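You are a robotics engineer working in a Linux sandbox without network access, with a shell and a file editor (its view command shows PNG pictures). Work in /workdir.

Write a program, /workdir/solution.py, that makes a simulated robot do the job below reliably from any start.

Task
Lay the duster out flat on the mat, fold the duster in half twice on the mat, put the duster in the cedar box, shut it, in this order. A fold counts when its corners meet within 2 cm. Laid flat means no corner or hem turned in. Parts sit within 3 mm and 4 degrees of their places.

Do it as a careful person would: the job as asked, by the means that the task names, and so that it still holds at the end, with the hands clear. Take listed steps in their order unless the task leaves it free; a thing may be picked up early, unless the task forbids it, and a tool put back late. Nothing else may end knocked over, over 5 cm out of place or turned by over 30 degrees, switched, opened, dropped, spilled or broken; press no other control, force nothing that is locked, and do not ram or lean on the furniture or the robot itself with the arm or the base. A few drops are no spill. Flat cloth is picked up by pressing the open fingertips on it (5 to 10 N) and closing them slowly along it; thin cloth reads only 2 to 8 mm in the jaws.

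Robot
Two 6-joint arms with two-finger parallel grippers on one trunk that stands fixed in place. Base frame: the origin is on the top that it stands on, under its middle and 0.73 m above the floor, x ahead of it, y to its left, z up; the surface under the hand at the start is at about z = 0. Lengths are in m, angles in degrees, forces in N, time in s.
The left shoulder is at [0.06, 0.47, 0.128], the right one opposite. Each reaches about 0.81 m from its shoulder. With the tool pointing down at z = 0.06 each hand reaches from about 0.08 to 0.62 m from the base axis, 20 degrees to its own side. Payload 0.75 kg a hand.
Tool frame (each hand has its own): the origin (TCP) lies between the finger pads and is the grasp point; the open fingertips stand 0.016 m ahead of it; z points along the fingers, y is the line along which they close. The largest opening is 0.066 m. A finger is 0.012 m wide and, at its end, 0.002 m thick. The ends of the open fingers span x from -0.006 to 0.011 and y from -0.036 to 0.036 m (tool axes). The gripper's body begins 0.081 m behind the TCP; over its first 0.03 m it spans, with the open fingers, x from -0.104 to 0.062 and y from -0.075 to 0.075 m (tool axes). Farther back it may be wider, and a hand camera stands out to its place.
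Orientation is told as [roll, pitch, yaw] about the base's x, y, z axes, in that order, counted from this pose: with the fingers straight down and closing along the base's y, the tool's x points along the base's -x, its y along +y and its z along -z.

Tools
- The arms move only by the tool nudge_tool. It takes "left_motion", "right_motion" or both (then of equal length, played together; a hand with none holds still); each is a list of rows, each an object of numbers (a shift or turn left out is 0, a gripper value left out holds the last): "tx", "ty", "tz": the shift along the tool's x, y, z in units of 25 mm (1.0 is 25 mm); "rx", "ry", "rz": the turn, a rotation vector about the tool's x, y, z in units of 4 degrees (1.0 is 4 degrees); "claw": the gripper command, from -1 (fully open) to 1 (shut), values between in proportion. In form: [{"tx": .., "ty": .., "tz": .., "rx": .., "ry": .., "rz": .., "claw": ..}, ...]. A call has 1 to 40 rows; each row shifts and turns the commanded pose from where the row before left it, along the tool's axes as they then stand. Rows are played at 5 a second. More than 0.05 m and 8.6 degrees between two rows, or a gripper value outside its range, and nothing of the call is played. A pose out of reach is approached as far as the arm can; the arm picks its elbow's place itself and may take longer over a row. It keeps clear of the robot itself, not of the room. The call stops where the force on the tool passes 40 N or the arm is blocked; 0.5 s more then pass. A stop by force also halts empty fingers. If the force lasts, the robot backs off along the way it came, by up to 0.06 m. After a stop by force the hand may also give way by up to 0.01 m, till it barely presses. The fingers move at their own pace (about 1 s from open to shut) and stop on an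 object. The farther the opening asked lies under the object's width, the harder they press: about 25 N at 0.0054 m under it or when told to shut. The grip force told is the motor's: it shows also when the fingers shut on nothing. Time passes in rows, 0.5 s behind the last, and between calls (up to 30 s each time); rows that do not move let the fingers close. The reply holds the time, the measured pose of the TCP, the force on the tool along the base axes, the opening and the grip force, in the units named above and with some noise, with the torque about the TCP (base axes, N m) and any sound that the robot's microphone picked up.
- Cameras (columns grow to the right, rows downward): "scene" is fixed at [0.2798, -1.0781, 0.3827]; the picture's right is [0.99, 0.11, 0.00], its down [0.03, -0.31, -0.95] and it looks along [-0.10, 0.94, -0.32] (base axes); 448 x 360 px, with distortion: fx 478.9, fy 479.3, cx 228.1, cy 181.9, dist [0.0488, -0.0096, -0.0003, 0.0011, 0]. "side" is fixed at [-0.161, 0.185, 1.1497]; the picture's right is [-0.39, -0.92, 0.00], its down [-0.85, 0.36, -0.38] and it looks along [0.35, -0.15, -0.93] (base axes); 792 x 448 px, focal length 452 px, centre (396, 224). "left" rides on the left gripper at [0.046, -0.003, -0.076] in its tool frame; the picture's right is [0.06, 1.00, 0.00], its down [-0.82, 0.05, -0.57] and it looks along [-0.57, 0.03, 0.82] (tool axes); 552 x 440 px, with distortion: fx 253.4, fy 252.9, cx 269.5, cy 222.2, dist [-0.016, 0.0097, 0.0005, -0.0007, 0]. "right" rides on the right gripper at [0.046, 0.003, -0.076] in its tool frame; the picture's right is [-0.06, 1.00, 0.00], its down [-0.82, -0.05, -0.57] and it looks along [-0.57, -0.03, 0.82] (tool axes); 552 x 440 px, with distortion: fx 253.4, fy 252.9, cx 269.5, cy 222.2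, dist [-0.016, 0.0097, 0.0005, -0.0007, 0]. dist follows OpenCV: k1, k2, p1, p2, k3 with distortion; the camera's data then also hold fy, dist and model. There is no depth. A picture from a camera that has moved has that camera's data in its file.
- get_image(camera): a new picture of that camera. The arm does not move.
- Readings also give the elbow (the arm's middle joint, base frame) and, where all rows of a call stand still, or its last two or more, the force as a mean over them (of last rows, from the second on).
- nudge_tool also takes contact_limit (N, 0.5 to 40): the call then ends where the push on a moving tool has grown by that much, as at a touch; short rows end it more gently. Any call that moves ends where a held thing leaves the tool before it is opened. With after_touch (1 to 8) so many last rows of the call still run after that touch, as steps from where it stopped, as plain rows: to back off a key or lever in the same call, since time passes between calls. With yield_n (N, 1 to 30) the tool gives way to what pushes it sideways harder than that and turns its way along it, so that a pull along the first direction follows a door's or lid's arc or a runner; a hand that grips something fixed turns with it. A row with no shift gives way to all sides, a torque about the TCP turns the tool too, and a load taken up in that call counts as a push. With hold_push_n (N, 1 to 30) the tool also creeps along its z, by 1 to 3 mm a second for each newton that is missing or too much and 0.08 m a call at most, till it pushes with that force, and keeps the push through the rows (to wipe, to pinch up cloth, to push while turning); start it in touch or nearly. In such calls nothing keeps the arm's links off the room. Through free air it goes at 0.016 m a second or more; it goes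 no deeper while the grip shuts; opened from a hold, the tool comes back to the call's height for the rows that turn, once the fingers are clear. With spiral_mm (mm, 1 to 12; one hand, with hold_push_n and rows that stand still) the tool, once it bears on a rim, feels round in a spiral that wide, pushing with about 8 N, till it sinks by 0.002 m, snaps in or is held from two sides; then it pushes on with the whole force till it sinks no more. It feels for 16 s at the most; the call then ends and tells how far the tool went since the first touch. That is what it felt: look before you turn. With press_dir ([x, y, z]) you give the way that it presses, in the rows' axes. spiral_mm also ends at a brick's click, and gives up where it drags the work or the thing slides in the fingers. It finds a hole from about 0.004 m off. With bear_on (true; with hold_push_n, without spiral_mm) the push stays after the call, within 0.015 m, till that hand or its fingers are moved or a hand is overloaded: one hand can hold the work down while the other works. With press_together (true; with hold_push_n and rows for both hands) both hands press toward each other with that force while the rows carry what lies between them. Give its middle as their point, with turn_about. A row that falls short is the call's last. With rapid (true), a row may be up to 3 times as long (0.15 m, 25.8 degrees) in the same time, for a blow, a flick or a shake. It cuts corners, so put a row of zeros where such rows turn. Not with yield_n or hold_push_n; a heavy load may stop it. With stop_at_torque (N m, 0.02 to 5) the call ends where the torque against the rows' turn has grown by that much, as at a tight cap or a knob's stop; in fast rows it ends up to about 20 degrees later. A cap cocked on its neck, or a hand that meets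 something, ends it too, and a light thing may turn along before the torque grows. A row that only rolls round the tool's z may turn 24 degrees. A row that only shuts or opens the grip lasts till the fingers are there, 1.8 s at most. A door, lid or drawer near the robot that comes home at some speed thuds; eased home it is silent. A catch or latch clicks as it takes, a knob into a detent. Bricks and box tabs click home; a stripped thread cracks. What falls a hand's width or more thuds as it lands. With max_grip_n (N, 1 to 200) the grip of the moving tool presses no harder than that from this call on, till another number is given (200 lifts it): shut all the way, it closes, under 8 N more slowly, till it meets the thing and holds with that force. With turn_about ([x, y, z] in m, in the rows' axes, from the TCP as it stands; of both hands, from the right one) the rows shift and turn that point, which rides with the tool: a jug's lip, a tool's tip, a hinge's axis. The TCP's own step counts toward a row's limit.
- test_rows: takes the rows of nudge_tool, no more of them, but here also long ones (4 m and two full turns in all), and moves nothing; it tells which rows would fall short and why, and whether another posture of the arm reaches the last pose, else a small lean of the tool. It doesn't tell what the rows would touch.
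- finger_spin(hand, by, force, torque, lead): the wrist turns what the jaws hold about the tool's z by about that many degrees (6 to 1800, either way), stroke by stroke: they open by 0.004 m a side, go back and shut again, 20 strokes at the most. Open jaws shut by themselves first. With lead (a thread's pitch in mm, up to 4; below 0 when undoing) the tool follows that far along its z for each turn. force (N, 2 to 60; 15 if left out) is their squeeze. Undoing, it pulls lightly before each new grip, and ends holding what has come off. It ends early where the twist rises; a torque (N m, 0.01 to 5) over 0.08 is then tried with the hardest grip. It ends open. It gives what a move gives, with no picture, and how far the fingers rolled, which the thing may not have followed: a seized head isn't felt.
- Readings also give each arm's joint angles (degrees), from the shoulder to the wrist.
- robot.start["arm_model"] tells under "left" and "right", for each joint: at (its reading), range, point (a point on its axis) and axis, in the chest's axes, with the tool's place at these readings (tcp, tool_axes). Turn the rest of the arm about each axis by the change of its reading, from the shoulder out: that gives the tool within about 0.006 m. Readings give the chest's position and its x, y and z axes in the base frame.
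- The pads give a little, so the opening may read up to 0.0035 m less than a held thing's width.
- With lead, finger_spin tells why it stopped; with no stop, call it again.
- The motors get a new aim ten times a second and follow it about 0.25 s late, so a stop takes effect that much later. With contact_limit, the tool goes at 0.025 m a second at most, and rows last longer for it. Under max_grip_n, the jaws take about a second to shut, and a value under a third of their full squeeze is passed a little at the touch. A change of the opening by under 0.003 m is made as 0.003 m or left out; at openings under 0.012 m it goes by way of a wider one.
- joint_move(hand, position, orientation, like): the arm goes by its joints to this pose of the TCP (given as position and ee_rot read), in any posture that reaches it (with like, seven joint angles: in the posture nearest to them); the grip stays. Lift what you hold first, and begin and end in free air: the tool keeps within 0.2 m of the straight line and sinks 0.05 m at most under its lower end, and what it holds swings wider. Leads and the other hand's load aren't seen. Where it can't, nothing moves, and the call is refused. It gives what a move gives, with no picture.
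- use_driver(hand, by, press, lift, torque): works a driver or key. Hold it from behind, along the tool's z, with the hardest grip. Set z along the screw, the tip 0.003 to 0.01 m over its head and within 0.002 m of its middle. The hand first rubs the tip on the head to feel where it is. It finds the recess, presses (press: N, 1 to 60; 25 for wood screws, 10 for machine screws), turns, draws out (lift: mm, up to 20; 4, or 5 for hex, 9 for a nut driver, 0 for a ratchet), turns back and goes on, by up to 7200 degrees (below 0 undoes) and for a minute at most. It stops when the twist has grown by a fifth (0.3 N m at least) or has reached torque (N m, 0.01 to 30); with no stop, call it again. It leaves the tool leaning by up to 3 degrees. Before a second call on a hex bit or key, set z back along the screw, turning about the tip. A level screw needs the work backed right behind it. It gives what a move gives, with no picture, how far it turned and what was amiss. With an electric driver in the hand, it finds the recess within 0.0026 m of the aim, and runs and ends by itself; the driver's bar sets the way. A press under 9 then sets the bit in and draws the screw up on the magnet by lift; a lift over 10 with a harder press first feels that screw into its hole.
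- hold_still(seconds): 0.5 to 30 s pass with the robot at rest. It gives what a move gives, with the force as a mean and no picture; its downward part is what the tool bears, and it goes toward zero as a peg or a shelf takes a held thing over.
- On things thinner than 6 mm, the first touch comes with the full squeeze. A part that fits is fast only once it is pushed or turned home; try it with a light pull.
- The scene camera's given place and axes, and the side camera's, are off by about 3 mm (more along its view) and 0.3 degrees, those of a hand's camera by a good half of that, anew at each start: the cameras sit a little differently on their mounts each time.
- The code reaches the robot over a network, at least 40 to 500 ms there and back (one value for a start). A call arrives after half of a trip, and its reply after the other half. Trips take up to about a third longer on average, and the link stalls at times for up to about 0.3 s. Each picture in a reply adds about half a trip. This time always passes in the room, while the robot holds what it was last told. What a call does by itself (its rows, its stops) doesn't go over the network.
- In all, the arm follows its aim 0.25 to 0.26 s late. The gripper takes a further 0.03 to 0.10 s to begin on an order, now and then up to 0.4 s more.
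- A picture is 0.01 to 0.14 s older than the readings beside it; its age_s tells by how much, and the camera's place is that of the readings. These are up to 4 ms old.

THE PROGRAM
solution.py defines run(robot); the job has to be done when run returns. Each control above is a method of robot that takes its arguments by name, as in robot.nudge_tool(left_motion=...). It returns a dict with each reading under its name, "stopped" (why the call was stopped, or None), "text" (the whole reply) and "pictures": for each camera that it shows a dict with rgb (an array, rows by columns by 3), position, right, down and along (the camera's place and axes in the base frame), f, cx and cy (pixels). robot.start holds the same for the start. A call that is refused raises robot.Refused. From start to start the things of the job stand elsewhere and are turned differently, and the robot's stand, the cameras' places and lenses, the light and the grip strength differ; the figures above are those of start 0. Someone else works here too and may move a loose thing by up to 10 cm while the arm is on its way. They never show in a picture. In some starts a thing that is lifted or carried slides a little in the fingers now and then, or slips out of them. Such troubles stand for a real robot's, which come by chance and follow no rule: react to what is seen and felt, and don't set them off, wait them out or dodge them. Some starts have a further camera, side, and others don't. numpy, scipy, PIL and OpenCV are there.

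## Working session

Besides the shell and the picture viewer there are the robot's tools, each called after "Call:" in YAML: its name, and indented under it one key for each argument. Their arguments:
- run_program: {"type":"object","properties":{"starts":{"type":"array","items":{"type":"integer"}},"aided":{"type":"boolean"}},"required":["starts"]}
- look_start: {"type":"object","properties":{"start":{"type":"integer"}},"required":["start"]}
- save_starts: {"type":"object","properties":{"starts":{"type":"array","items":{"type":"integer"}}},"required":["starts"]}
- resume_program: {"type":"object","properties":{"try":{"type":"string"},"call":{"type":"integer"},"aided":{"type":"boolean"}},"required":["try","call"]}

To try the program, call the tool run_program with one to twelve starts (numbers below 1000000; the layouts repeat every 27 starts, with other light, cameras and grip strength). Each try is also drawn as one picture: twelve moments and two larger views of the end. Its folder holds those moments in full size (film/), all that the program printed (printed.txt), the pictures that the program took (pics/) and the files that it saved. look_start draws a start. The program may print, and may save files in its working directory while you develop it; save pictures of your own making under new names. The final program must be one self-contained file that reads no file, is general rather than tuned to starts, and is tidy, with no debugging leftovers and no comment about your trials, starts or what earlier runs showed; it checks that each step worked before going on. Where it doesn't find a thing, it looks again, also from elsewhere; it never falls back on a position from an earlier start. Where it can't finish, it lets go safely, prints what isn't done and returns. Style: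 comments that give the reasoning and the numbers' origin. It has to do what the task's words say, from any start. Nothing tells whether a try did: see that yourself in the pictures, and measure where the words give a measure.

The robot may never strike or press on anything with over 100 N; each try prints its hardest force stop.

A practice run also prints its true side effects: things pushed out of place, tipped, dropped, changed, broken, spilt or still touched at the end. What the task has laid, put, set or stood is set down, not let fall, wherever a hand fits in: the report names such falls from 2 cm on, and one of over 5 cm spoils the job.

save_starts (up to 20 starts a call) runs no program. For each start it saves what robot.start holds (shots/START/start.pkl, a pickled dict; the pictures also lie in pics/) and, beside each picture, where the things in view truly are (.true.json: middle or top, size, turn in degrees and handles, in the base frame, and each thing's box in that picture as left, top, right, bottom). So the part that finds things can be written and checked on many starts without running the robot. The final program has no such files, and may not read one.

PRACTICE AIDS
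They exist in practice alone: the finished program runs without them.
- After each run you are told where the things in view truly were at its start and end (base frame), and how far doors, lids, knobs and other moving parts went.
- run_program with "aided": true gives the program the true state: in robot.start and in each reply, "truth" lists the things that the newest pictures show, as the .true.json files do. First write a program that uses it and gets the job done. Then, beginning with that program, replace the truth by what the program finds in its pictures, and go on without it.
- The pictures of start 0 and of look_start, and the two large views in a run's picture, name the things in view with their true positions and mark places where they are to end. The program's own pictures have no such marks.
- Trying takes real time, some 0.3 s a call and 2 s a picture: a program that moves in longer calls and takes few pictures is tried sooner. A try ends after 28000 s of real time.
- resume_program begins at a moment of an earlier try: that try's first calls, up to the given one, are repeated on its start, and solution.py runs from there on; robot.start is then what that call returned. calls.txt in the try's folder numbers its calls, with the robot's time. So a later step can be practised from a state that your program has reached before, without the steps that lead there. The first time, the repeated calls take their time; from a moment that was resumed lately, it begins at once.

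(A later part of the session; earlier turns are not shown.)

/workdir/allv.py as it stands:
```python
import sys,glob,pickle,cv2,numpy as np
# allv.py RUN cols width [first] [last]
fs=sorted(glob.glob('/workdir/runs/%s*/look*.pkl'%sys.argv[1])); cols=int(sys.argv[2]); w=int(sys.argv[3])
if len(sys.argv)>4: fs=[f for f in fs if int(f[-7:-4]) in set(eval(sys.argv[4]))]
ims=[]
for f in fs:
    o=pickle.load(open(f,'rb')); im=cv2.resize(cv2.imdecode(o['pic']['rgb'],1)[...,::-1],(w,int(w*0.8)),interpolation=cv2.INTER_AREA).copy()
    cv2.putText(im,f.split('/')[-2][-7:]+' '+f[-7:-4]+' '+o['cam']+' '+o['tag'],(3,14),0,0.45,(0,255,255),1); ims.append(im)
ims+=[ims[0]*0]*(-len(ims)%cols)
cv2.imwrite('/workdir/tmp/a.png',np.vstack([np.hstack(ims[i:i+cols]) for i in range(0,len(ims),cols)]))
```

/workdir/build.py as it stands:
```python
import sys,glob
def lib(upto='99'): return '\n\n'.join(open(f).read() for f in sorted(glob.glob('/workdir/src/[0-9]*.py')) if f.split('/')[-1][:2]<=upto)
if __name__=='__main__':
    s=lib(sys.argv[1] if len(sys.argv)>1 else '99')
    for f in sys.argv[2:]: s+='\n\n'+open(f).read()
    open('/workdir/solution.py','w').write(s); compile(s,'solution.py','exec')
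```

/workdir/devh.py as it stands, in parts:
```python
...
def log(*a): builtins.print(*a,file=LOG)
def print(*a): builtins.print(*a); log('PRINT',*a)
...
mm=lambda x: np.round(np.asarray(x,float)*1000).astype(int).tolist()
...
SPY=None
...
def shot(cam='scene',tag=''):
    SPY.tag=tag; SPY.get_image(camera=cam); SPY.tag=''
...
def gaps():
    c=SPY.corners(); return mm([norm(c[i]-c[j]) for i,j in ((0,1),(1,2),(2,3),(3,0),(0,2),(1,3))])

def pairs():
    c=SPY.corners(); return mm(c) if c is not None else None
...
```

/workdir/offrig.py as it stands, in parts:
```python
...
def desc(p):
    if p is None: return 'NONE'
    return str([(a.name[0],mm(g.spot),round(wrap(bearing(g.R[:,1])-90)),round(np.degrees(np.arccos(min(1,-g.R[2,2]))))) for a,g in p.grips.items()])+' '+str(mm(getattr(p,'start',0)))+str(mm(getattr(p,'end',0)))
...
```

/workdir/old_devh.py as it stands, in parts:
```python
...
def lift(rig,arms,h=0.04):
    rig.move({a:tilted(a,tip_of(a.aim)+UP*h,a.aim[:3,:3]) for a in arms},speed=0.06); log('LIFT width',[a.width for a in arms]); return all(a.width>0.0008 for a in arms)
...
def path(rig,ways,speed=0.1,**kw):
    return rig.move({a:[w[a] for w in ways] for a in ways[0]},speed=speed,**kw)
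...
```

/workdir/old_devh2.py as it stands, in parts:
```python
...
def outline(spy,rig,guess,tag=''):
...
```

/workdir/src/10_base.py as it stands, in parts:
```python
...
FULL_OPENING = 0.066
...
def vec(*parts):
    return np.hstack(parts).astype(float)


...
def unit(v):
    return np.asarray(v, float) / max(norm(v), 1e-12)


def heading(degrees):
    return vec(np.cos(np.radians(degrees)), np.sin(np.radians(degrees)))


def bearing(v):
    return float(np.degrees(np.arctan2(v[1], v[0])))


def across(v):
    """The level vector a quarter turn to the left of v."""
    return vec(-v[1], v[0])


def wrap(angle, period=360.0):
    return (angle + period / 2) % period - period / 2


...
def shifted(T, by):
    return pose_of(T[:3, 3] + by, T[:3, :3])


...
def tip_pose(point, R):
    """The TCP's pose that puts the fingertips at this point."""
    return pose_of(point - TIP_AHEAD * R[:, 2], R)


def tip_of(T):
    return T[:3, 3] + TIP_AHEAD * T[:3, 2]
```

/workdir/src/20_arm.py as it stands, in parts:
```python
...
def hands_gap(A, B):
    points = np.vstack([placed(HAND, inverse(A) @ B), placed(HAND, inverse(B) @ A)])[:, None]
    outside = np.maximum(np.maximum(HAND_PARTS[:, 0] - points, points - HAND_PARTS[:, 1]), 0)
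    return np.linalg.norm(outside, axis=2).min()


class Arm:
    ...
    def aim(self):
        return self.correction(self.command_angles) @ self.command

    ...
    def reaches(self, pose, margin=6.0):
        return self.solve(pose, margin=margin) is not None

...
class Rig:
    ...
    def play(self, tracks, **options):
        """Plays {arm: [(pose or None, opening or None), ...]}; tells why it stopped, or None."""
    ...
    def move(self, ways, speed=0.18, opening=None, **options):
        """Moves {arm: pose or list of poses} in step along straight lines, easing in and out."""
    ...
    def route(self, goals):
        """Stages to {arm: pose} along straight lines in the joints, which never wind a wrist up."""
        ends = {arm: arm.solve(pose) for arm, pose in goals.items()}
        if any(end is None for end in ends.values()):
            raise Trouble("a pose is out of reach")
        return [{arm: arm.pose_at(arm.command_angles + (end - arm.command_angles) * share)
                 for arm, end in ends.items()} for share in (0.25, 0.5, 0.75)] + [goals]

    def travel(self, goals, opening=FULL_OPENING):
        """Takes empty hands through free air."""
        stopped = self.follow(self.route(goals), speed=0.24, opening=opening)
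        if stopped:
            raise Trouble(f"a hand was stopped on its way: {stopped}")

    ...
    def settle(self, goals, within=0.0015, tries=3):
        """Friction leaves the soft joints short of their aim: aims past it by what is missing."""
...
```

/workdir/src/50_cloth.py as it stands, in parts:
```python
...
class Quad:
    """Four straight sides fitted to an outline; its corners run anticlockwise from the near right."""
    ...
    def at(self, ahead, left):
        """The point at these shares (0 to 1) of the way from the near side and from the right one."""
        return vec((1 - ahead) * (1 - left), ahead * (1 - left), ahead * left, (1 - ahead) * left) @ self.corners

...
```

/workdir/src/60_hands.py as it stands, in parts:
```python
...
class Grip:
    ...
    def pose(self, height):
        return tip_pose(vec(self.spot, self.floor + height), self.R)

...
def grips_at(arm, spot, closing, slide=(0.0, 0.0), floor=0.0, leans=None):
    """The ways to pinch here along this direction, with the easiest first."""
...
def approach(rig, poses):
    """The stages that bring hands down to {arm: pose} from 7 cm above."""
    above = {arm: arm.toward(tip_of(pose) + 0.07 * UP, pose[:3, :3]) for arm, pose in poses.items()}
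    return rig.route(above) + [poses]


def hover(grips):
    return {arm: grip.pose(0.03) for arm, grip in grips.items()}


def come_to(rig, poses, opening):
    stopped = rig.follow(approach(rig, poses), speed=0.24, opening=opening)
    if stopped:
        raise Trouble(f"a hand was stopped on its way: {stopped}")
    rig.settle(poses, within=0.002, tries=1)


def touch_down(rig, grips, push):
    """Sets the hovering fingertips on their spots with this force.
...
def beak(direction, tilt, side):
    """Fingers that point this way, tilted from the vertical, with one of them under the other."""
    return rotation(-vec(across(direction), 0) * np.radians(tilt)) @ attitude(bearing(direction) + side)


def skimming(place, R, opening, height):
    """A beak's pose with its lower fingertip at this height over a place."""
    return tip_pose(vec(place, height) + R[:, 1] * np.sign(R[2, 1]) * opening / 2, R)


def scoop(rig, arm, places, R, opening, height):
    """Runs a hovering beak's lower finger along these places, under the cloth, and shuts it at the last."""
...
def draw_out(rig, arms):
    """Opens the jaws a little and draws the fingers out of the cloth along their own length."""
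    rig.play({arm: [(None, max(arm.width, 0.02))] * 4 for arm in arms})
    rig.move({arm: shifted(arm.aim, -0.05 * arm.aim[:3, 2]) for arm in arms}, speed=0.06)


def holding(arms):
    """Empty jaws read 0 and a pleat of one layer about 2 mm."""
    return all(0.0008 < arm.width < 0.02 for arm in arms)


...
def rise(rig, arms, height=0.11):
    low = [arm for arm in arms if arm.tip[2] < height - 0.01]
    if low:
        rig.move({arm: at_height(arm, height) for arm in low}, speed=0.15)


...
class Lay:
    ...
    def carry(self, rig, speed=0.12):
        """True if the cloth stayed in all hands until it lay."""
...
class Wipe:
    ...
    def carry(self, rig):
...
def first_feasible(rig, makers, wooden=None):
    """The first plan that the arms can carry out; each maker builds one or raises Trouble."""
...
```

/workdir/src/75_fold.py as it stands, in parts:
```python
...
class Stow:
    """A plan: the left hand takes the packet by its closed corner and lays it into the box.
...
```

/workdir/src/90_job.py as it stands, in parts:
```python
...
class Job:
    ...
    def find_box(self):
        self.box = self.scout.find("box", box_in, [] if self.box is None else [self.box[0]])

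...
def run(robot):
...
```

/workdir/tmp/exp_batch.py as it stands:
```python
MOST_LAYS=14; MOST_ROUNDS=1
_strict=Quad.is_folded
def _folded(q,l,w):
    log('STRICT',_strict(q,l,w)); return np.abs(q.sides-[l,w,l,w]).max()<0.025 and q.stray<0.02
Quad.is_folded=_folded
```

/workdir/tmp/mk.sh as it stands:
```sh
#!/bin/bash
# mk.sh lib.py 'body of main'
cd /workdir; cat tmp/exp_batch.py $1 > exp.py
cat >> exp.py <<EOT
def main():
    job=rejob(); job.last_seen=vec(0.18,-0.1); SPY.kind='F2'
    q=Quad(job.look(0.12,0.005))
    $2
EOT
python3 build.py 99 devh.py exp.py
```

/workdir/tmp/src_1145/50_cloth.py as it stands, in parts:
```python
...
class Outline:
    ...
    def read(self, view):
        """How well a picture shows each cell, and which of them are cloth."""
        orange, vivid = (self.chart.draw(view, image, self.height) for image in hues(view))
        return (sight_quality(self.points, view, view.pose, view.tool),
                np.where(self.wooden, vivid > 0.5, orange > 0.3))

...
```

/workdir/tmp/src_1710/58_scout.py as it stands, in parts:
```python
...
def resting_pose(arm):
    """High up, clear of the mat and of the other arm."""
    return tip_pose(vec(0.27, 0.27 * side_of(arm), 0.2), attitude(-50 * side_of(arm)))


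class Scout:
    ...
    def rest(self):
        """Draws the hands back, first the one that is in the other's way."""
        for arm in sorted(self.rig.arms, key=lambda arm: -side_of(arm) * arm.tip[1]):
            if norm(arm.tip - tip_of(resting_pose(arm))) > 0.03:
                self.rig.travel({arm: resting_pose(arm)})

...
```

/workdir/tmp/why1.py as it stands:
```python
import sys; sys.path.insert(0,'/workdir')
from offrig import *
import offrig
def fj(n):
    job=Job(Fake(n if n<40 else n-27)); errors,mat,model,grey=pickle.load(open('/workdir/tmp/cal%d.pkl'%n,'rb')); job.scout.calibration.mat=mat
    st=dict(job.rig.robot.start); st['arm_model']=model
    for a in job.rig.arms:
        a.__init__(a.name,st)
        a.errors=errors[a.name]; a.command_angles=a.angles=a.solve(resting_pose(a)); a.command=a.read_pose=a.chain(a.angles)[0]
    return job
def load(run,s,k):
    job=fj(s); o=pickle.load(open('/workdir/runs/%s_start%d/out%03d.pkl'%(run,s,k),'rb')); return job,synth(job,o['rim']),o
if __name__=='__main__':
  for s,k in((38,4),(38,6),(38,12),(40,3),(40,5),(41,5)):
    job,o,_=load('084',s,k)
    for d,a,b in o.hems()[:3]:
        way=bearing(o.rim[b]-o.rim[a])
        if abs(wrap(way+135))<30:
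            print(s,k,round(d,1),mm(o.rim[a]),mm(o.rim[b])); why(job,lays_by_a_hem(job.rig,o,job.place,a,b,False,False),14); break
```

View /workdir/tmp/a.png

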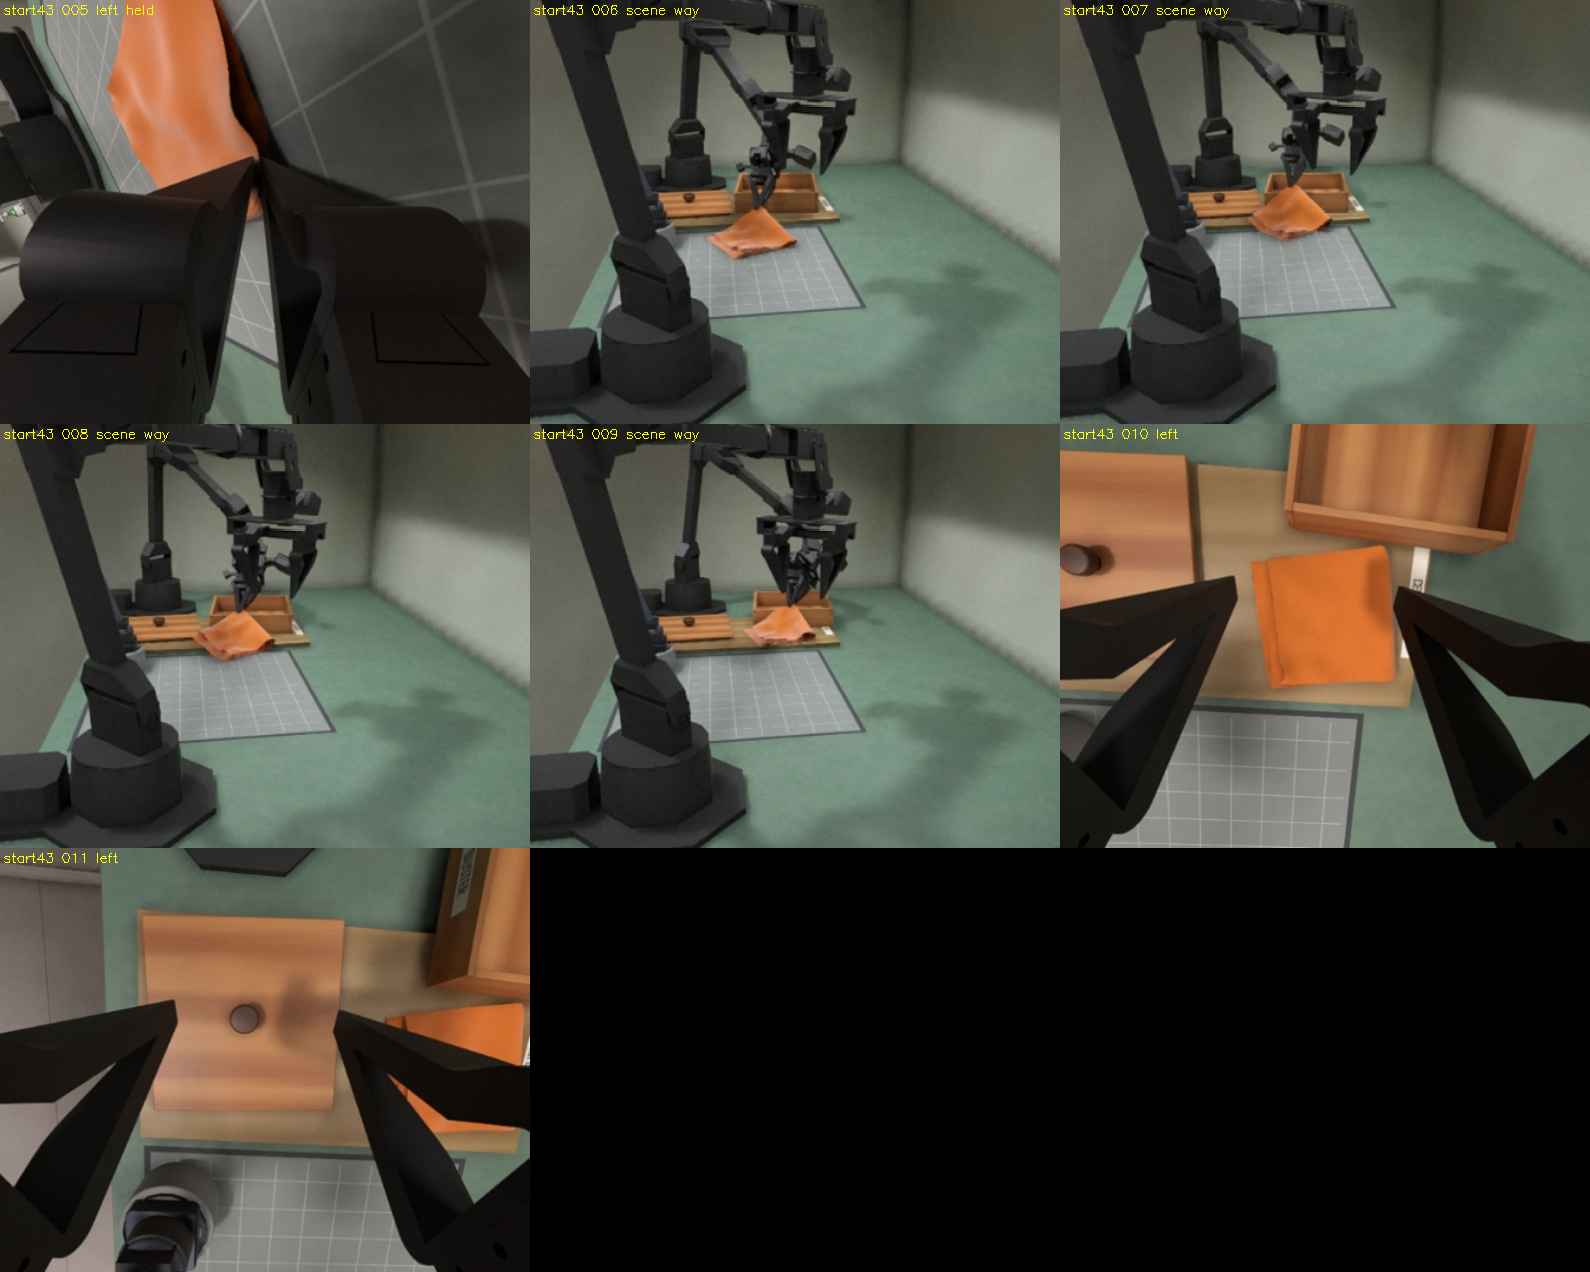

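```bash
cd /workdir && cat > tmp/exp_deep.py <<'EOF'
class Deep(Stow):
    LIFT=0.05; TILT=45; LOW=0.008; GAP=0.024
    WAY_IN=((-0.17,0.225),(-0.17,0.19),(-0.11,0.17),(-0.06,0.135),(-0.02,0.095),(0.015,0.06),(0.045,0.035))
    def __init__(self,rig,packet,box,side,closing):
        super().__init__(rig.left,packet,box,side)
        self.out=out=unit(packet.at(1,1)-packet.middle); self.rig=rig
        self.grips={rig.right:next(grips_at(rig.right,packet.middle-0.045*out,heading(closing)))}
        self.lifted=self.run[1]-0.012*out
        self.deep=self.lifted-out*(self.LIFT-self.LOW)*np.tan(np.radians(self.TILT))
        h=self.deep; over=tip_of(self.way[3])[:2]
        self.way[:3]=[tip_pose(vec(h-0.01*out,0.04),self.R),tip_pose(vec(h-0.04*out,0.12),self.R),tip_pose(vec((h-0.04*out+over)/2,0.2),beak(-out,39,side))]
    def stages(self,rig):
        return approach(rig,hover(self.grips))+[{rig.right:self.grips[rig.right].pose(0)}]+approach(rig,self.before)+[{rig.left:skimming(self.deep,self.R,self.GAP,self.LOW)},{rig.right:self.grips[rig.right].pose(0.03)}]+rig.route({rig.right:resting_pose(rig.right)})+[{rig.left:p} for p in self.way]
    def take(self,rig):
        arm=rig.left
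        def tell(t): shot('left',t); shot('scene',t); log(t,arm.width,mm(arm.tip),gaps(),pairs())
        come_to(rig,hover(self.grips),0.0); touch_down(rig,self.grips,6.0); tell('holder')
        come_to(rig,self.before,self.OPENING)
        ok=scoop(rig,arm,self.run,self.R,self.OPENING,0.004); tell('shallow')
        if not ok: return False
        top=tip_pose(vec(self.lifted,self.LIFT),self.R)
        rig.move({arm:top},speed=0.06); rig.settle({arm:top},tries=1); tell('lifted')
        lead=arm.aim[:3,3]-top[:3,3]
        rig.play({arm:[(shifted(skimming(self.lifted,self.R,o,self.LIFT),lead),o) for o in (0.008,0.016,self.GAP,self.GAP)]})
        rig.move({arm:skimming(self.deep,self.R,self.GAP,self.LOW+0.003)},speed=0.04); tell('advanced')
        for _ in range(3):
            op=vec(np.linspace(min(arm.width,self.GAP),0,5)[1:],0,0); hs=np.interp(op,(0,self.GAP),(0.016,self.LOW+0.003))
            if not rig.play({arm:[(skimming(self.deep,self.R,o,z),o) for o,z in zip(op,hs)]}): break
        tell('deep')
        rise(rig,[rig.right]); rig.travel({rig.right:resting_pose(rig.right)})
        return holding([arm])
def deep_test(job,q,cycles=2):
    rig=job.rig; arm=rig.left; SPY.kind='box'; job.find_box(); job.scout.rest()
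    p=first_feasible(rig,(lambda: Deep(rig,q,job.box,side,c) for c in (90,45,135,0) for side in (90,-90)))
    log('BEFORE',gaps(),pairs())
    if not p.take(rig): return
    for i in range(cycles):
        way=p.way[:4] if i==0 else [shifted(arm.aim,vec(-0.03,-0.03,0.08)),shifted(p.way[3],vec(0.1,0.1,0)),p.way[3]]
        rig.move({arm:way},speed=0.12); shot('scene','hang'); log('HANG',arm.width,gaps(),pairs())
        rig.move({arm:p.way[4:]},speed=0.1); shot('left','laid'); log('LAID',arm.width,gaps(),pairs())
    p.way=p.way[-1:]; p.carry(rig); job.find_box(); log('RELEASED',gaps(),pairs())
EOF
python3 build.py && cat > tmp/why3.py <<'EOF'
import sys; sys.path.insert(0,'/workdir'); sys.path.insert(0,'/workdir/tmp')
from why1 import *
exec(open('/workdir/tmp/exp_deep.py').read())
job,o,_=load('085',43,2); q=Quad(o); box=(vec(0.2927,0.2003),-0.5); rig=job.rig; arm=rig.left
for c in (90,45,135,0):
    p=Deep(rig,q,box,90,c); st=p.stages(rig)
    bad=[(i,mm(tip_of(T))) for i,s in enumerate(st) for a,T in s.items() if not a.reaches(T,1.0)]
    pair={a:a.aim for a in rig.arms}; g=[]
    for s in st: pair={**pair,**s}; g.append(hands_gap(*pair.values()))
    print(c,bad,mm(g),desc(p))
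EOF
python3 tmp/why3.py; tmp/mk.sh tmp/exp_deep.py "deep_test(job,q)"
```

```text
90 [] [292, 274, 259, 250, 278, 286, 225, 168, 120, 84, 59, 0, 0, 167, 167, 167, 167, 148, 77, 116, 182, 182, 220, 263, 306, 347, 376] [('r', [148, -129], 0, 0)] 00
45 [] [269, 240, 230, 246, 272, 279, 224, 177, 138, 98, 67, 1, 0, 167, 167, 167, 167, 148, 77, 116, 182, 182, 220, 263, 306, 347, 376] [('r', [148, -129], 135, 0)] 00
135 [] [278, 244, 221, 210, 231, 245, 190, 141, 99, 51, 19, 0, 0, 167, 167, 167, 167, 148, 77, 116, 182, 182, 220, 263, 306, 347, 376] [('r', [148, -129], 45, 0)] 00
0 [] [270, 240, 219, 203, 224, 239, 189, 148, 107, 62, 36, 0, 0, 167, 167, 167, 167, 148, 77, 116, 182, 182, 220, 263, 306, 347, 376] [('r', [148, -129], 90, 0)] 00
```

```bash
cd /workdir && sed -i 's/next(grips_at(rig.right,packet.middle-0.045\*out,heading(closing)))/Grip(packet.middle-0.045*out,attitude(closing,32))/; s/for c in (90,45,135,0) for side/for c in (70,90,50) for side/' tmp/exp_deep.py && sed -i 's/for c in (90,45,135,0)/for c in (70,90,50)/' tmp/why3.py && python3 build.py && python3 tmp/why3.py; tmp/mk.sh tmp/exp_deep.py "deep_test(job,q)"
```

```text
70 [] [284, 266, 264, 277, 295, 308, 253, 200, 152, 109, 89, 19, 41, 167, 167, 167, 167, 148, 77, 116, 182, 182, 220, 263, 306, 347, 376] [('r', [148, -129], 70, 32)] 00
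90 [] [279, 268, 267, 273, 291, 304, 248, 196, 151, 108, 89, 19, 32, 167, 167, 167, 167, 148, 77, 116, 182, 182, 220, 263, 306, 347, 376] [('r', [148, -129], 90, 32)] 00
50 [] [289, 269, 266, 272, 290, 303, 248, 199, 157, 111, 92, 21, 43, 167, 167, 167, 167, 148, 77, 116, 182, 182, 220, 263, 306, 347, 376] [('r', [148, -129], 50, 32)] 00
```

Call:
resume_program:
  try: "085_start43"
  call: 221
  aided: true

```text
start 43: the program ran to its end; ended at 385 s after 37 calls; force stops 0; side effects: none; picture: runs/089_start43/film.png
truly, at the start (base frame, m): duster middle [0.342, -0.458, 0.015], its own corners [[0.375, -0.571, 0.02], [0.308, -0.536, 0.023], [0.301, -0.324, 0.002], [0.433, -0.457, 0.003]], 33% lying open; mat top [0.158, -0.131, 0.0], turned 90.0 degrees; duster box top [0.288, 0.204, 0.017], turned -180.0 degrees; cedar lid middle [0.07, 0.223, 0.027], turned -177.0 degrees; cedar box middle [0.288, 0.204, 0.035], turned -90.0 degrees; cedar box job board middle [0.183, 0.204, 0.006], turned -90.0 degrees
truly, at the end (base frame, m): duster middle [0.168, -0.095, 0.005], its own corners [[0.11, -0.168, 0.003], [0.11, -0.168, 0.001], [0.115, -0.161, 0.017], [0.112, -0.166, 0.004]], 26% lying open; mat top [0.158, -0.131, 0.0], turned 90.0 degrees; duster box top [0.288, 0.204, 0.017], turned -180.0 degrees; cedar lid middle [0.07, 0.223, 0.027], turned -177.0 degrees; cedar box job board middle [0.183, 0.204, 0.006], turned -90.0 degrees; cedar box middle [0.288, 0.204, 0.035], turned -90.0 degrees
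```

```bash
cd /workdir; d=$(ls -d runs/* | tail -1); echo $d; grep -v "^ #" $d/log.txt | cut -c1-330; python3 allv.py ${d#runs/} 4 400 "range(7,22)"
```

```text
runs/089_start43
QUAD 1 F2 t349 #5 open 0.26 mid [174, -92] sides [138, 141, 137, 134] diag [196, 192] blunt [4, 3, 7, 2] tip [117, 112, 124, 106] stray 4 true sides [0, 9, 7, 3] diag [9, 3] open 0.27 top 0.02 z[3, 9, 9, 9] GAPS [2, 12, 8, 3, 11, 5] [[114, -168, 3], [114, -168, 1], [116, -159, 9], [116, -166, 5]]
FOUND box [292.8 200.3] [-0.5203] (array([293. , 200.3,  35. ]), -90.0, 0) t352 #9
PLAN Deep tried 1 tests 1 cpu 0.4 0
BEFORE [2, 12, 8, 3, 11, 5] [[114, -168, 3], [114, -168, 1], [116, -159, 9], [116, -166, 5]]
holder 0.0659 [270, 273, 200] [2, 12, 7, 3, 10, 5] [[114, -165, 3], [114, -165, 1], [119, -159, 10], [116, -163, 5]]
shallow 0.0034 [216, -41, 14] [2, 18, 15, 4, 17, 4] [[113, -165, 3], [114, -165, 1], [118, -155, 16], [116, -163, 4]]
lifted 0.0032 [209, -42, 49] [2, 17, 12, 4, 15, 5] [[114, -165, 3], [114, -165, 1], [119, -156, 14], [116, -162, 4]]
advanced 0.0238 [184, -79, 19] [2, 13, 9, 3, 12, 4] [[114, -165, 3], [114, -165, 1], [119, -158, 11], [116, -163, 4]]
deep 0.0 [189, -74, 16] [2, 13, 9, 3, 12, 4] [[114, -165, 3], [114, -165, 1], [119, -158, 11], [116, -163, 4]]
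END t385 #37
```

View /workdir/tmp/a.png

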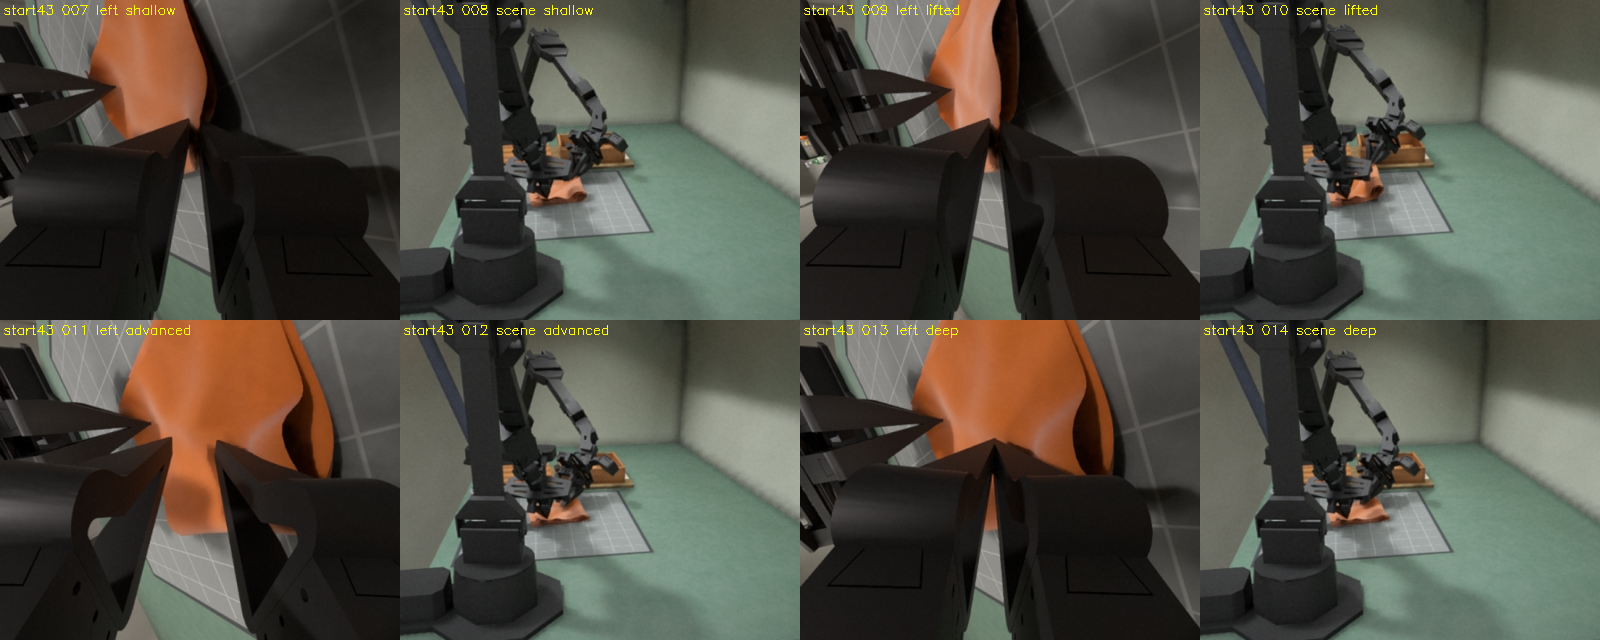

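```bash
cd /workdir && python3 - <<'EOF'
import pickle,cv2,numpy as np
ims=[]
for n in (5,7,9,11):
    o=pickle.load(open('runs/089_start43/look%03d.pkl'%n,'rb')); im=cv2.imdecode(o['pic']['rgb'],1)[...,::-1]
    im=(255*(im/255.)**0.6).astype(np.uint8)
    ims.append(cv2.resize(im[0:330,100:480],None,fx=2.0,fy=2.0,interpolation=cv2.INTER_CUBIC))
cv2.imwrite('tmp/a.png',np.vstack([np.hstack(ims[:2]),np.hstack(ims[2:])]))
EOF
grep "^ #" runs/089_start43/log.txt | sed -n 8,40p | cut -c1-170
```

```text
 #10 t355.0 l 8 [0.2708, 0.2806, 0.2173] [3.2, 2.4, -50.7] F [6.3, -6.5, 4.3] w 0.0659 0.1   
 #12 t357.9 r 9 [0.1479, -0.1298, 0.0553] [1.8, -32.9, 66.8] F [-0.3, 1.7, 5.4] w 0.0 16.0   
 #13 t358.9 r 2 [0.1465, -0.1349, 0.044] [1.2, -31.9, 67.7] F [-1.0, -0.9, 2.0] w 0.0 16.3   
 #14 t360.7 r 6 [0.1476, -0.1329, 0.0284] [1.0, -31.9, 67.6] F [-0.49, 1.31, 3.42] w 0.0 16.2   
 #15 t362.3 r 5 [0.1485, -0.1305, 0.0238] [0.7, -33.0, 67.5] F [-2.5, -0.95, 9.04] w 0.0 16.0   
 #16 look 5 left holder
 #17 look 6 scene holder
 #18 t365.2 l 10 [0.2285, -0.0024, 0.0373] [-42.5, -0.1, -40.5] F [1.9, -0.9, 4.1] w 0.0401 0.1   
 #19 t366.2 l 2 [0.2247, -0.0045, 0.0286] [-43.1, 0.9, -40.4] F [-4.8, 8.6, 2.9] w 0.0401 0.1   
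 #20 t367.4 l 3 [0.2262, -0.0072, 0.025] [-43.2, 1.0, -40.5] F [-5.0, 8.0, 3.0] w 0.0401 0.1   
 #21 t369.1 l 6 [0.2081, -0.0313, 0.024] [-43.0, 0.4, -40.7] F [-4.4, 9.7, 2.6] w 0.0401 0.0   
 #22 t371.6 l 9 [0.213, -0.0269, 0.0208] [-42.8, -0.1, -40.8] F [0.67, -4.61, 2.11] w 0.0034 24.0   
 #23 look 7 left shallow
 #24 look 8 scene shallow
 #25 t373.6 l 5 [0.2082, -0.0244, 0.0429] [-42.2, 1.5, -40.7] F [2.1, -5.1, -8.0] w 0.0032 24.2   
 #26 t374.6 l 2 [0.2067, -0.0274, 0.0553] [-42.5, 0.5, -40.6] F [1.6, -6.7, -7.1] w 0.0032 24.1   
 #27 look 9 left lifted
 #28 look 10 scene lifted
 #29 t376.3 l 4 [0.2095, -0.0344, 0.0675] [-41.7, 1.1, -39.8] F [-2.3, 3.6, -4.5] w 0.0238 0.1   
 #30 t379.0 l 10 [0.1815, -0.0646, 0.0256] [-42.3, 0.2, -40.3] F [-4.3, 8.6, 3.5] w 0.0238 0.0   
 #31 look 11 left advanced
 #32 look 12 scene advanced
 #33 t381.1 l 6 [0.1862, -0.0606, 0.0227] [-42.4, 0.0, -40.4] F [-0.16, -0.58, 1.56] w 0.0 19.0   
 #34 look 13 left deep
 #35 look 14 scene deep
 #36 t383.1 r 6 [0.1399, -0.1398, 0.1236] [1.1, -30.1, 68.2] F [-0.6, 1.6, -8.1] w 0.0 16.0   
 #37 t385.1 r 7 [0.2671, -0.2659, 0.2224] [1.7, -0.7, 48.9] F [-6.4, -5.9, -5.8] w 0.0659 0.1   
```

View /workdir/tmp/a.png

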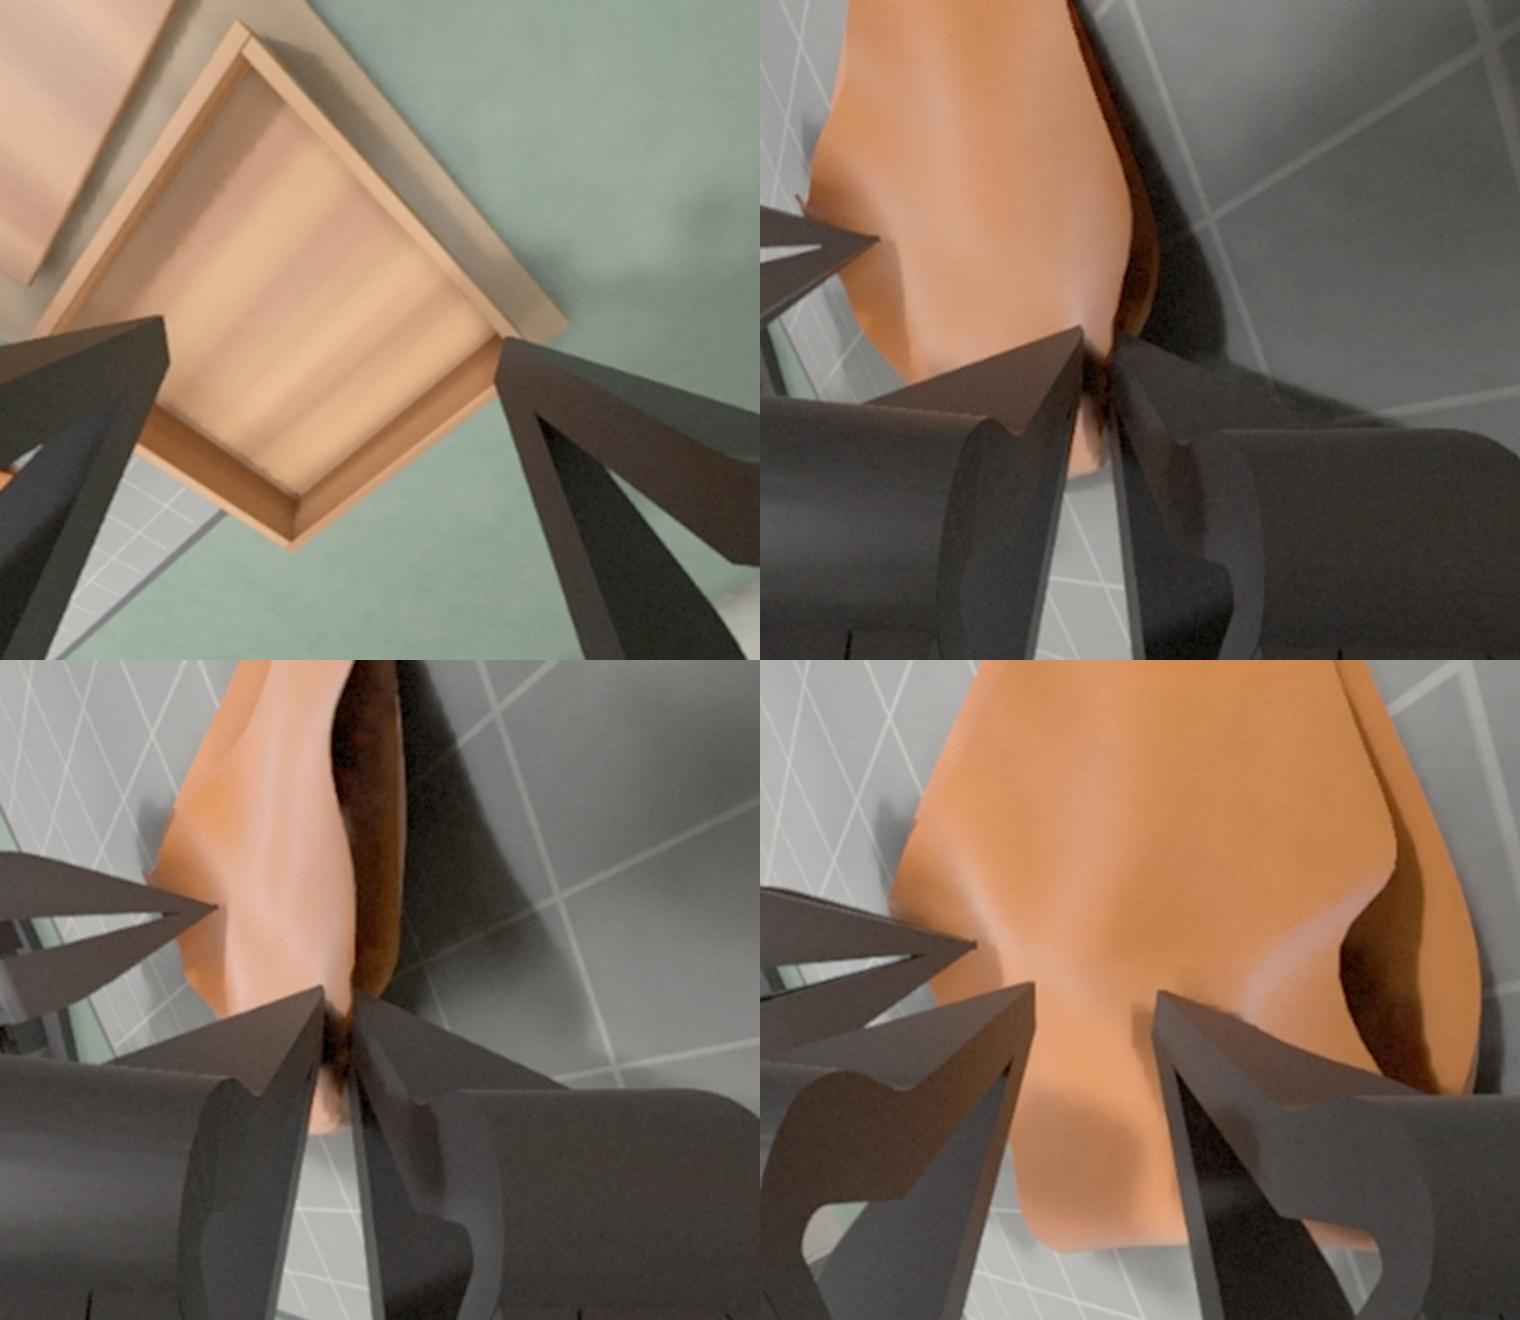

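```bash
cd /workdir && cat > tmp/exp_hand.py <<'EOF'
class HandIn:
    OPENING, LIFT = 0.04, 0.055
    DEPTH, AT = 0.025, 0.5
    WAY_IN=((-0.13,0.20),(-0.13,0.17),(-0.085,0.145),(-0.045,0.115),(-0.01,0.08),(0.015,0.05),(0.035,0.035))
    def __init__(self,rig,packet,box,skew,side):
        left,right=rig.arms
        ahead=unit(packet.at(1,0.5)-packet.at(0,0.5)); aside=across(ahead); yaw=bearing(ahead)
        out=unit(packet.at(1,1)-packet.middle)
        reach=packet.outline.rim@out
        corner=packet.outline.rim[reach>reach.max()-0.015].mean(0); corner=corner+out*(reach.max()-corner@out)
        self.nip=[corner+0.012*out,corner-0.018*out]
        self.axes={right:beak(heading(yaw+180+skew),45,side),left:beak(-aside,45,90)}
        self.before={right:skimming(self.nip[0],self.axes[right],self.OPENING,0.012)}
        self.lift=tip_pose(vec(self.nip[1]-0.006*out,self.LIFT),self.axes[right])
        edge=packet.at(self.AT,1)-0.012*out
        self.run=[edge+0.022*aside,edge-self.DEPTH*aside]
        self.entry={left:skimming(self.run[0],self.axes[left],FULL_OPENING,0.012)}
        self.bite=skimming(self.run[1],self.axes[left],FULL_OPENING,0.006)
        middle,byaw=box; way=heading(90+yaw+wrap(byaw-yaw,90)); held=tip_of(self.bite)[:2]; over=middle+self.WAY_IN[0][0]*way
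        self.way=[tip_pose(vec(held-0.005*aside,0.06),self.axes[left]),tip_pose(vec(held-0.03*aside,0.13),self.axes[left]),tip_pose(vec((held+over)/2,0.19),beak(-aside,42,90))]
        self.way+=[tip_pose(vec(middle+d*way,z),beak(-way,35,90)) for d,z in self.WAY_IN]
    def stages(self,rig):
        left,right=rig.arms
        return approach(rig,self.before)+[{right:self.lift}]+approach(rig,self.entry)+[{left:self.bite},{right:shifted(self.lift,-0.05*self.lift[:3,2])}]+[{left:p} for p in self.way]
    def take(self,rig):
        left,right=rig.arms
        def tell(t,*cams):
            for c in cams: shot(c,t)
            log(t,left.width,right.width,mm(left.tip),mm(right.tip),gaps(),pairs())
        come_to(rig,self.before,self.OPENING)
        ok=scoop(rig,right,self.nip,self.axes[right],self.OPENING,0.004); tell('shallow','right')
        if not ok: return False
        rig.move({right:self.lift},speed=0.06); rig.settle({right:self.lift},tries=1)
        come_to(rig,self.entry,FULL_OPENING); tell('lifted','left','right')
        low=skimming(self.run[0],self.axes[left],FULL_OPENING,0.006)
        rig.move({left:shifted(left.aim,low[:3,3]-left.pose[:3,3])},speed=0.04)
        rig.move({left:shifted(left.aim,self.bite[:3,3]-low[:3,3])},speed=0.04); tell('in','left','right')
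        for _ in range(3):
            if not rig.play({left:[(None,o) for o in vec(np.linspace(left.width,0,8)[1:],0,0)]}): break
        tell('shut','left','right')
        draw_out(rig,[right]); rig.travel({right:resting_pose(right)}); tell('free','left')
        return holding([left])
def hand_test(job,q,cycles=2):
    rig=job.rig; arm=rig.left; SPY.kind='box'; job.find_box(); job.scout.rest()
    p=first_feasible(rig,(lambda: HandIn(rig,q,job.box,skew,side) for skew in (0,-15) for side in (90,-90)))
    log('BEFORE',gaps(),pairs())
    if not p.take(rig): return
    for i in range(cycles):
        way=p.way[:4] if i==0 else [shifted(arm.aim,vec(0,-0.02,0.07)),shifted(p.way[3],vec(0,0.09,0)),p.way[3]]
        rig.move({arm:way},speed=0.12); shot('scene','hang'); log('HANG',arm.width,gaps(),pairs())
        rig.move({arm:p.way[4:]},speed=0.1); shot('left','laid'); log('LAID',arm.width,gaps(),pairs())
    p.way=p.way[-1:]; p.arm=arm; Stow.carry(p,rig); job.find_box(); log('RELEASED',gaps(),pairs())
EOF
python3 build.py && cat > tmp/why3.py <<'EOF'
import sys; sys.path.insert(0,'/workdir'); sys.path.insert(0,'/workdir/tmp')
from why1 import *
exec(open('/workdir/tmp/exp_hand.py').read())
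job,o,_=load('085',43,2); q=Quad(o); box=(vec(0.2927,0.2003),-0.5); rig=job.rig; arm=rig.left
for skew in (15,0,-15,-30):
  for side in (90,-90):
    p=HandIn(rig,q,box,skew,side)
    try: st=p.stages(rig)
    except Trouble as t: print(skew,side,t); continue
    bad=[(i,mm(tip_of(T))) for i,s in enumerate(st) for a,T in s.items() if not a.reaches(T,1.0)]
    pair={a:a.aim for a in rig.arms}; g=[]
    for s in st: pair={**pair,**s}; g.append(hands_gap(*pair.values()))
    print(skew,side,bad,mm(g))
EOF
python3 tmp/why3.py; tmp/mk.sh tmp/exp_hand.py "hand_test(job,q)"
```

```text
15 90 [(4, [220, -13, 26]), (12, [245, -22, 90])] [262, 196, 133, 92, 121, 121, 77, 38, 0, 0, 0, 0, 10, 0, 0, 0, 30, 5, 27, 63, 92, 118, 140]
15 -90 [(4, [220, -13, 26]), (12, [245, -22, 90])] [227, 145, 80, 76, 121, 121, 77, 38, 0, 0, 0, 0, 6, 0, 0, 0, 30, 5, 19, 19, 37, 63, 87]
0 90 [] [264, 194, 142, 102, 137, 142, 96, 57, 22, 16, 2, 0, 25, 9, 0, 32, 55, 34, 69, 100, 131, 156, 177]
0 -90 [] [230, 148, 82, 87, 137, 135, 89, 53, 22, 0, 0, 0, 18, 1, 0, 28, 52, 27, 33, 40, 69, 94, 116]
-15 90 [] [274, 211, 166, 131, 159, 172, 122, 82, 53, 37, 22, 0, 42, 24, 0, 71, 86, 72, 102, 134, 165, 189, 210]
-15 -90 [] [241, 169, 109, 89, 152, 141, 109, 73, 33, 17, 6, 0, 37, 15, 0, 41, 72, 49, 54, 73, 103, 128, 149]
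-30 90 [(4, [220, -2, 26]), (5, [213, -36, 55])] [282, 228, 192, 160, 186, 204, 151, 95, 59, 44, 29, 11, 60, 38, 0, 85, 121, 107, 137, 164, 191, 215, 237]
-30 -90 [] [249, 185, 135, 111, 166, 162, 122, 83, 51, 33, 29, 8, 54, 31, 0, 75, 102, 80, 90, 110, 133, 158, 179]
```

```bash
cd /workdir && sed -i 's/self.lift=tip_pose(vec(self.nip\[1\]-0.006\*out,self.LIFT),self.axes\[right\])/self.lift=tip_pose(vec(self.nip[1]-0.006*out,self.LIFT),beak(heading(yaw+180+self.SKEW2),self.TILT2,side))/; s/    DEPTH, AT = 0.025, 0.5/    DEPTH, AT, SKEW2, TILT2 = 0.025, 0.5, -25, 65/' tmp/exp_hand.py && python3 build.py && cat > tmp/why3.py <<'EOF'
import sys; sys.path.insert(0,'/workdir'); sys.path.insert(0,'/workdir/tmp')
from why1 import *
exec(open('/workdir/tmp/exp_hand.py').read())
job,o,_=load('085',43,2); q=Quad(o); box=(vec(0.2927,0.2003),-0.5); rig=job.rig; arm=rig.left
for HandIn.SKEW2,HandIn.TILT2 in ((0,65),(-15,60),(-15,70),(-30,60),(-30,70),(-45,65)):
 for skew in (-15,):
  for side in (90,-90):
    p=HandIn(rig,q,box,skew,side)
    try: st=p.stages(rig)
    except Trouble as t: print(skew,side,t); continue
    bad=[(i,mm(tip_of(T))) for i,s in enumerate(st) for a,T in s.items() if not a.reaches(T,1.0)]
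    pair={a:a.aim for a in rig.arms}; g=[]
    for s in st: pair={**pair,**s}; g.append(hands_gap(*pair.values()))
    print(HandIn.SKEW2,HandIn.TILT2,skew,side,bad,mm(g[6:16]))
EOF
python3 tmp/why3.py
```

```text
0 65 -15 90 [(12, [257, -29, 76])] [132, 99, 72, 39, 10, 0, 40, 26, 23, 95]
0 65 -15 -90 [(12, [257, -29, 76])] [131, 91, 57, 24, 9, 0, 32, 23, 23, 82]
-15 60 -15 90 [] [151, 104, 76, 53, 29, 6, 52, 35, 18, 105]
-15 60 -15 -90 [] [138, 94, 66, 35, 22, 0, 47, 29, 18, 90]
-15 70 -15 90 [] [168, 120, 91, 62, 40, 9, 58, 46, 44, 126]
-15 70 -15 -90 [] [154, 112, 81, 48, 35, 7, 56, 45, 43, 115]
-30 60 -15 90 [] [169, 116, 86, 65, 53, 23, 66, 48, 27, 121]
-30 60 -15 -90 [] [155, 106, 78, 50, 44, 12, 62, 45, 26, 111]
-30 70 -15 90 [] [181, 131, 102, 77, 64, 28, 72, 58, 54, 144]
-30 70 -15 -90 [] [169, 122, 94, 63, 57, 18, 68, 56, 53, 136]
-45 65 -15 90 [(5, [213, -36, 55]), (12, [249, -63, 76])] [187, 134, 102, 85, 67, 36, 85, 69, 52, 147]
-45 65 -15 -90 [] [176, 126, 97, 72, 67, 32, 80, 63, 49, 140]
```

```bash
cd /workdir && sed -i 's/0.025, 0.5, -25, 65/0.025, 0.5, -30, 68/; s/for skew in (0,-15) for side/for skew in (-15,) for side/' tmp/exp_hand.py && tmp/mk.sh tmp/exp_hand.py "hand_test(job,q)"
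```

```text
(no output)
```

Call:
resume_program:
  try: "085_start43"
  call: 221
  aided: true

```text
start 43: the program ran to its end; ended at 412 s after 49 calls; force stops 0; side effects: none; picture: runs/090_start43/film.png
truly, at the start (base frame, m): duster middle [0.342, -0.458, 0.015], its own corners [[0.375, -0.571, 0.02], [0.308, -0.536, 0.023], [0.301, -0.324, 0.002], [0.433, -0.457, 0.003]], 33% lying open; mat top [0.158, -0.131, 0.0], turned 90.0 degrees; duster box top [0.288, 0.204, 0.017], turned -180.0 degrees; cedar lid middle [0.07, 0.223, 0.027], turned -177.0 degrees; cedar box middle [0.288, 0.204, 0.035], turned -90.0 degrees; cedar box job board middle [0.183, 0.204, 0.006], turned -90.0 degrees
truly, at the end (base frame, m): duster middle [0.304, 0.222, 0.025], its own corners [[0.244, 0.157, 0.019], [0.247, 0.155, 0.018], [0.253, 0.161, 0.026], [0.248, 0.159, 0.021]], 23% lying open; mat top [0.158, -0.131, 0.0], turned 90.0 degrees; duster box top [0.288, 0.204, 0.017], turned -180.0 degrees; cedar lid middle [0.07, 0.223, 0.027], turned -177.0 degrees; cedar box middle [0.288, 0.204, 0.035], turned -90.0 degrees; cedar box job board middle [0.183, 0.204, 0.006], turned -90.0 degrees
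```

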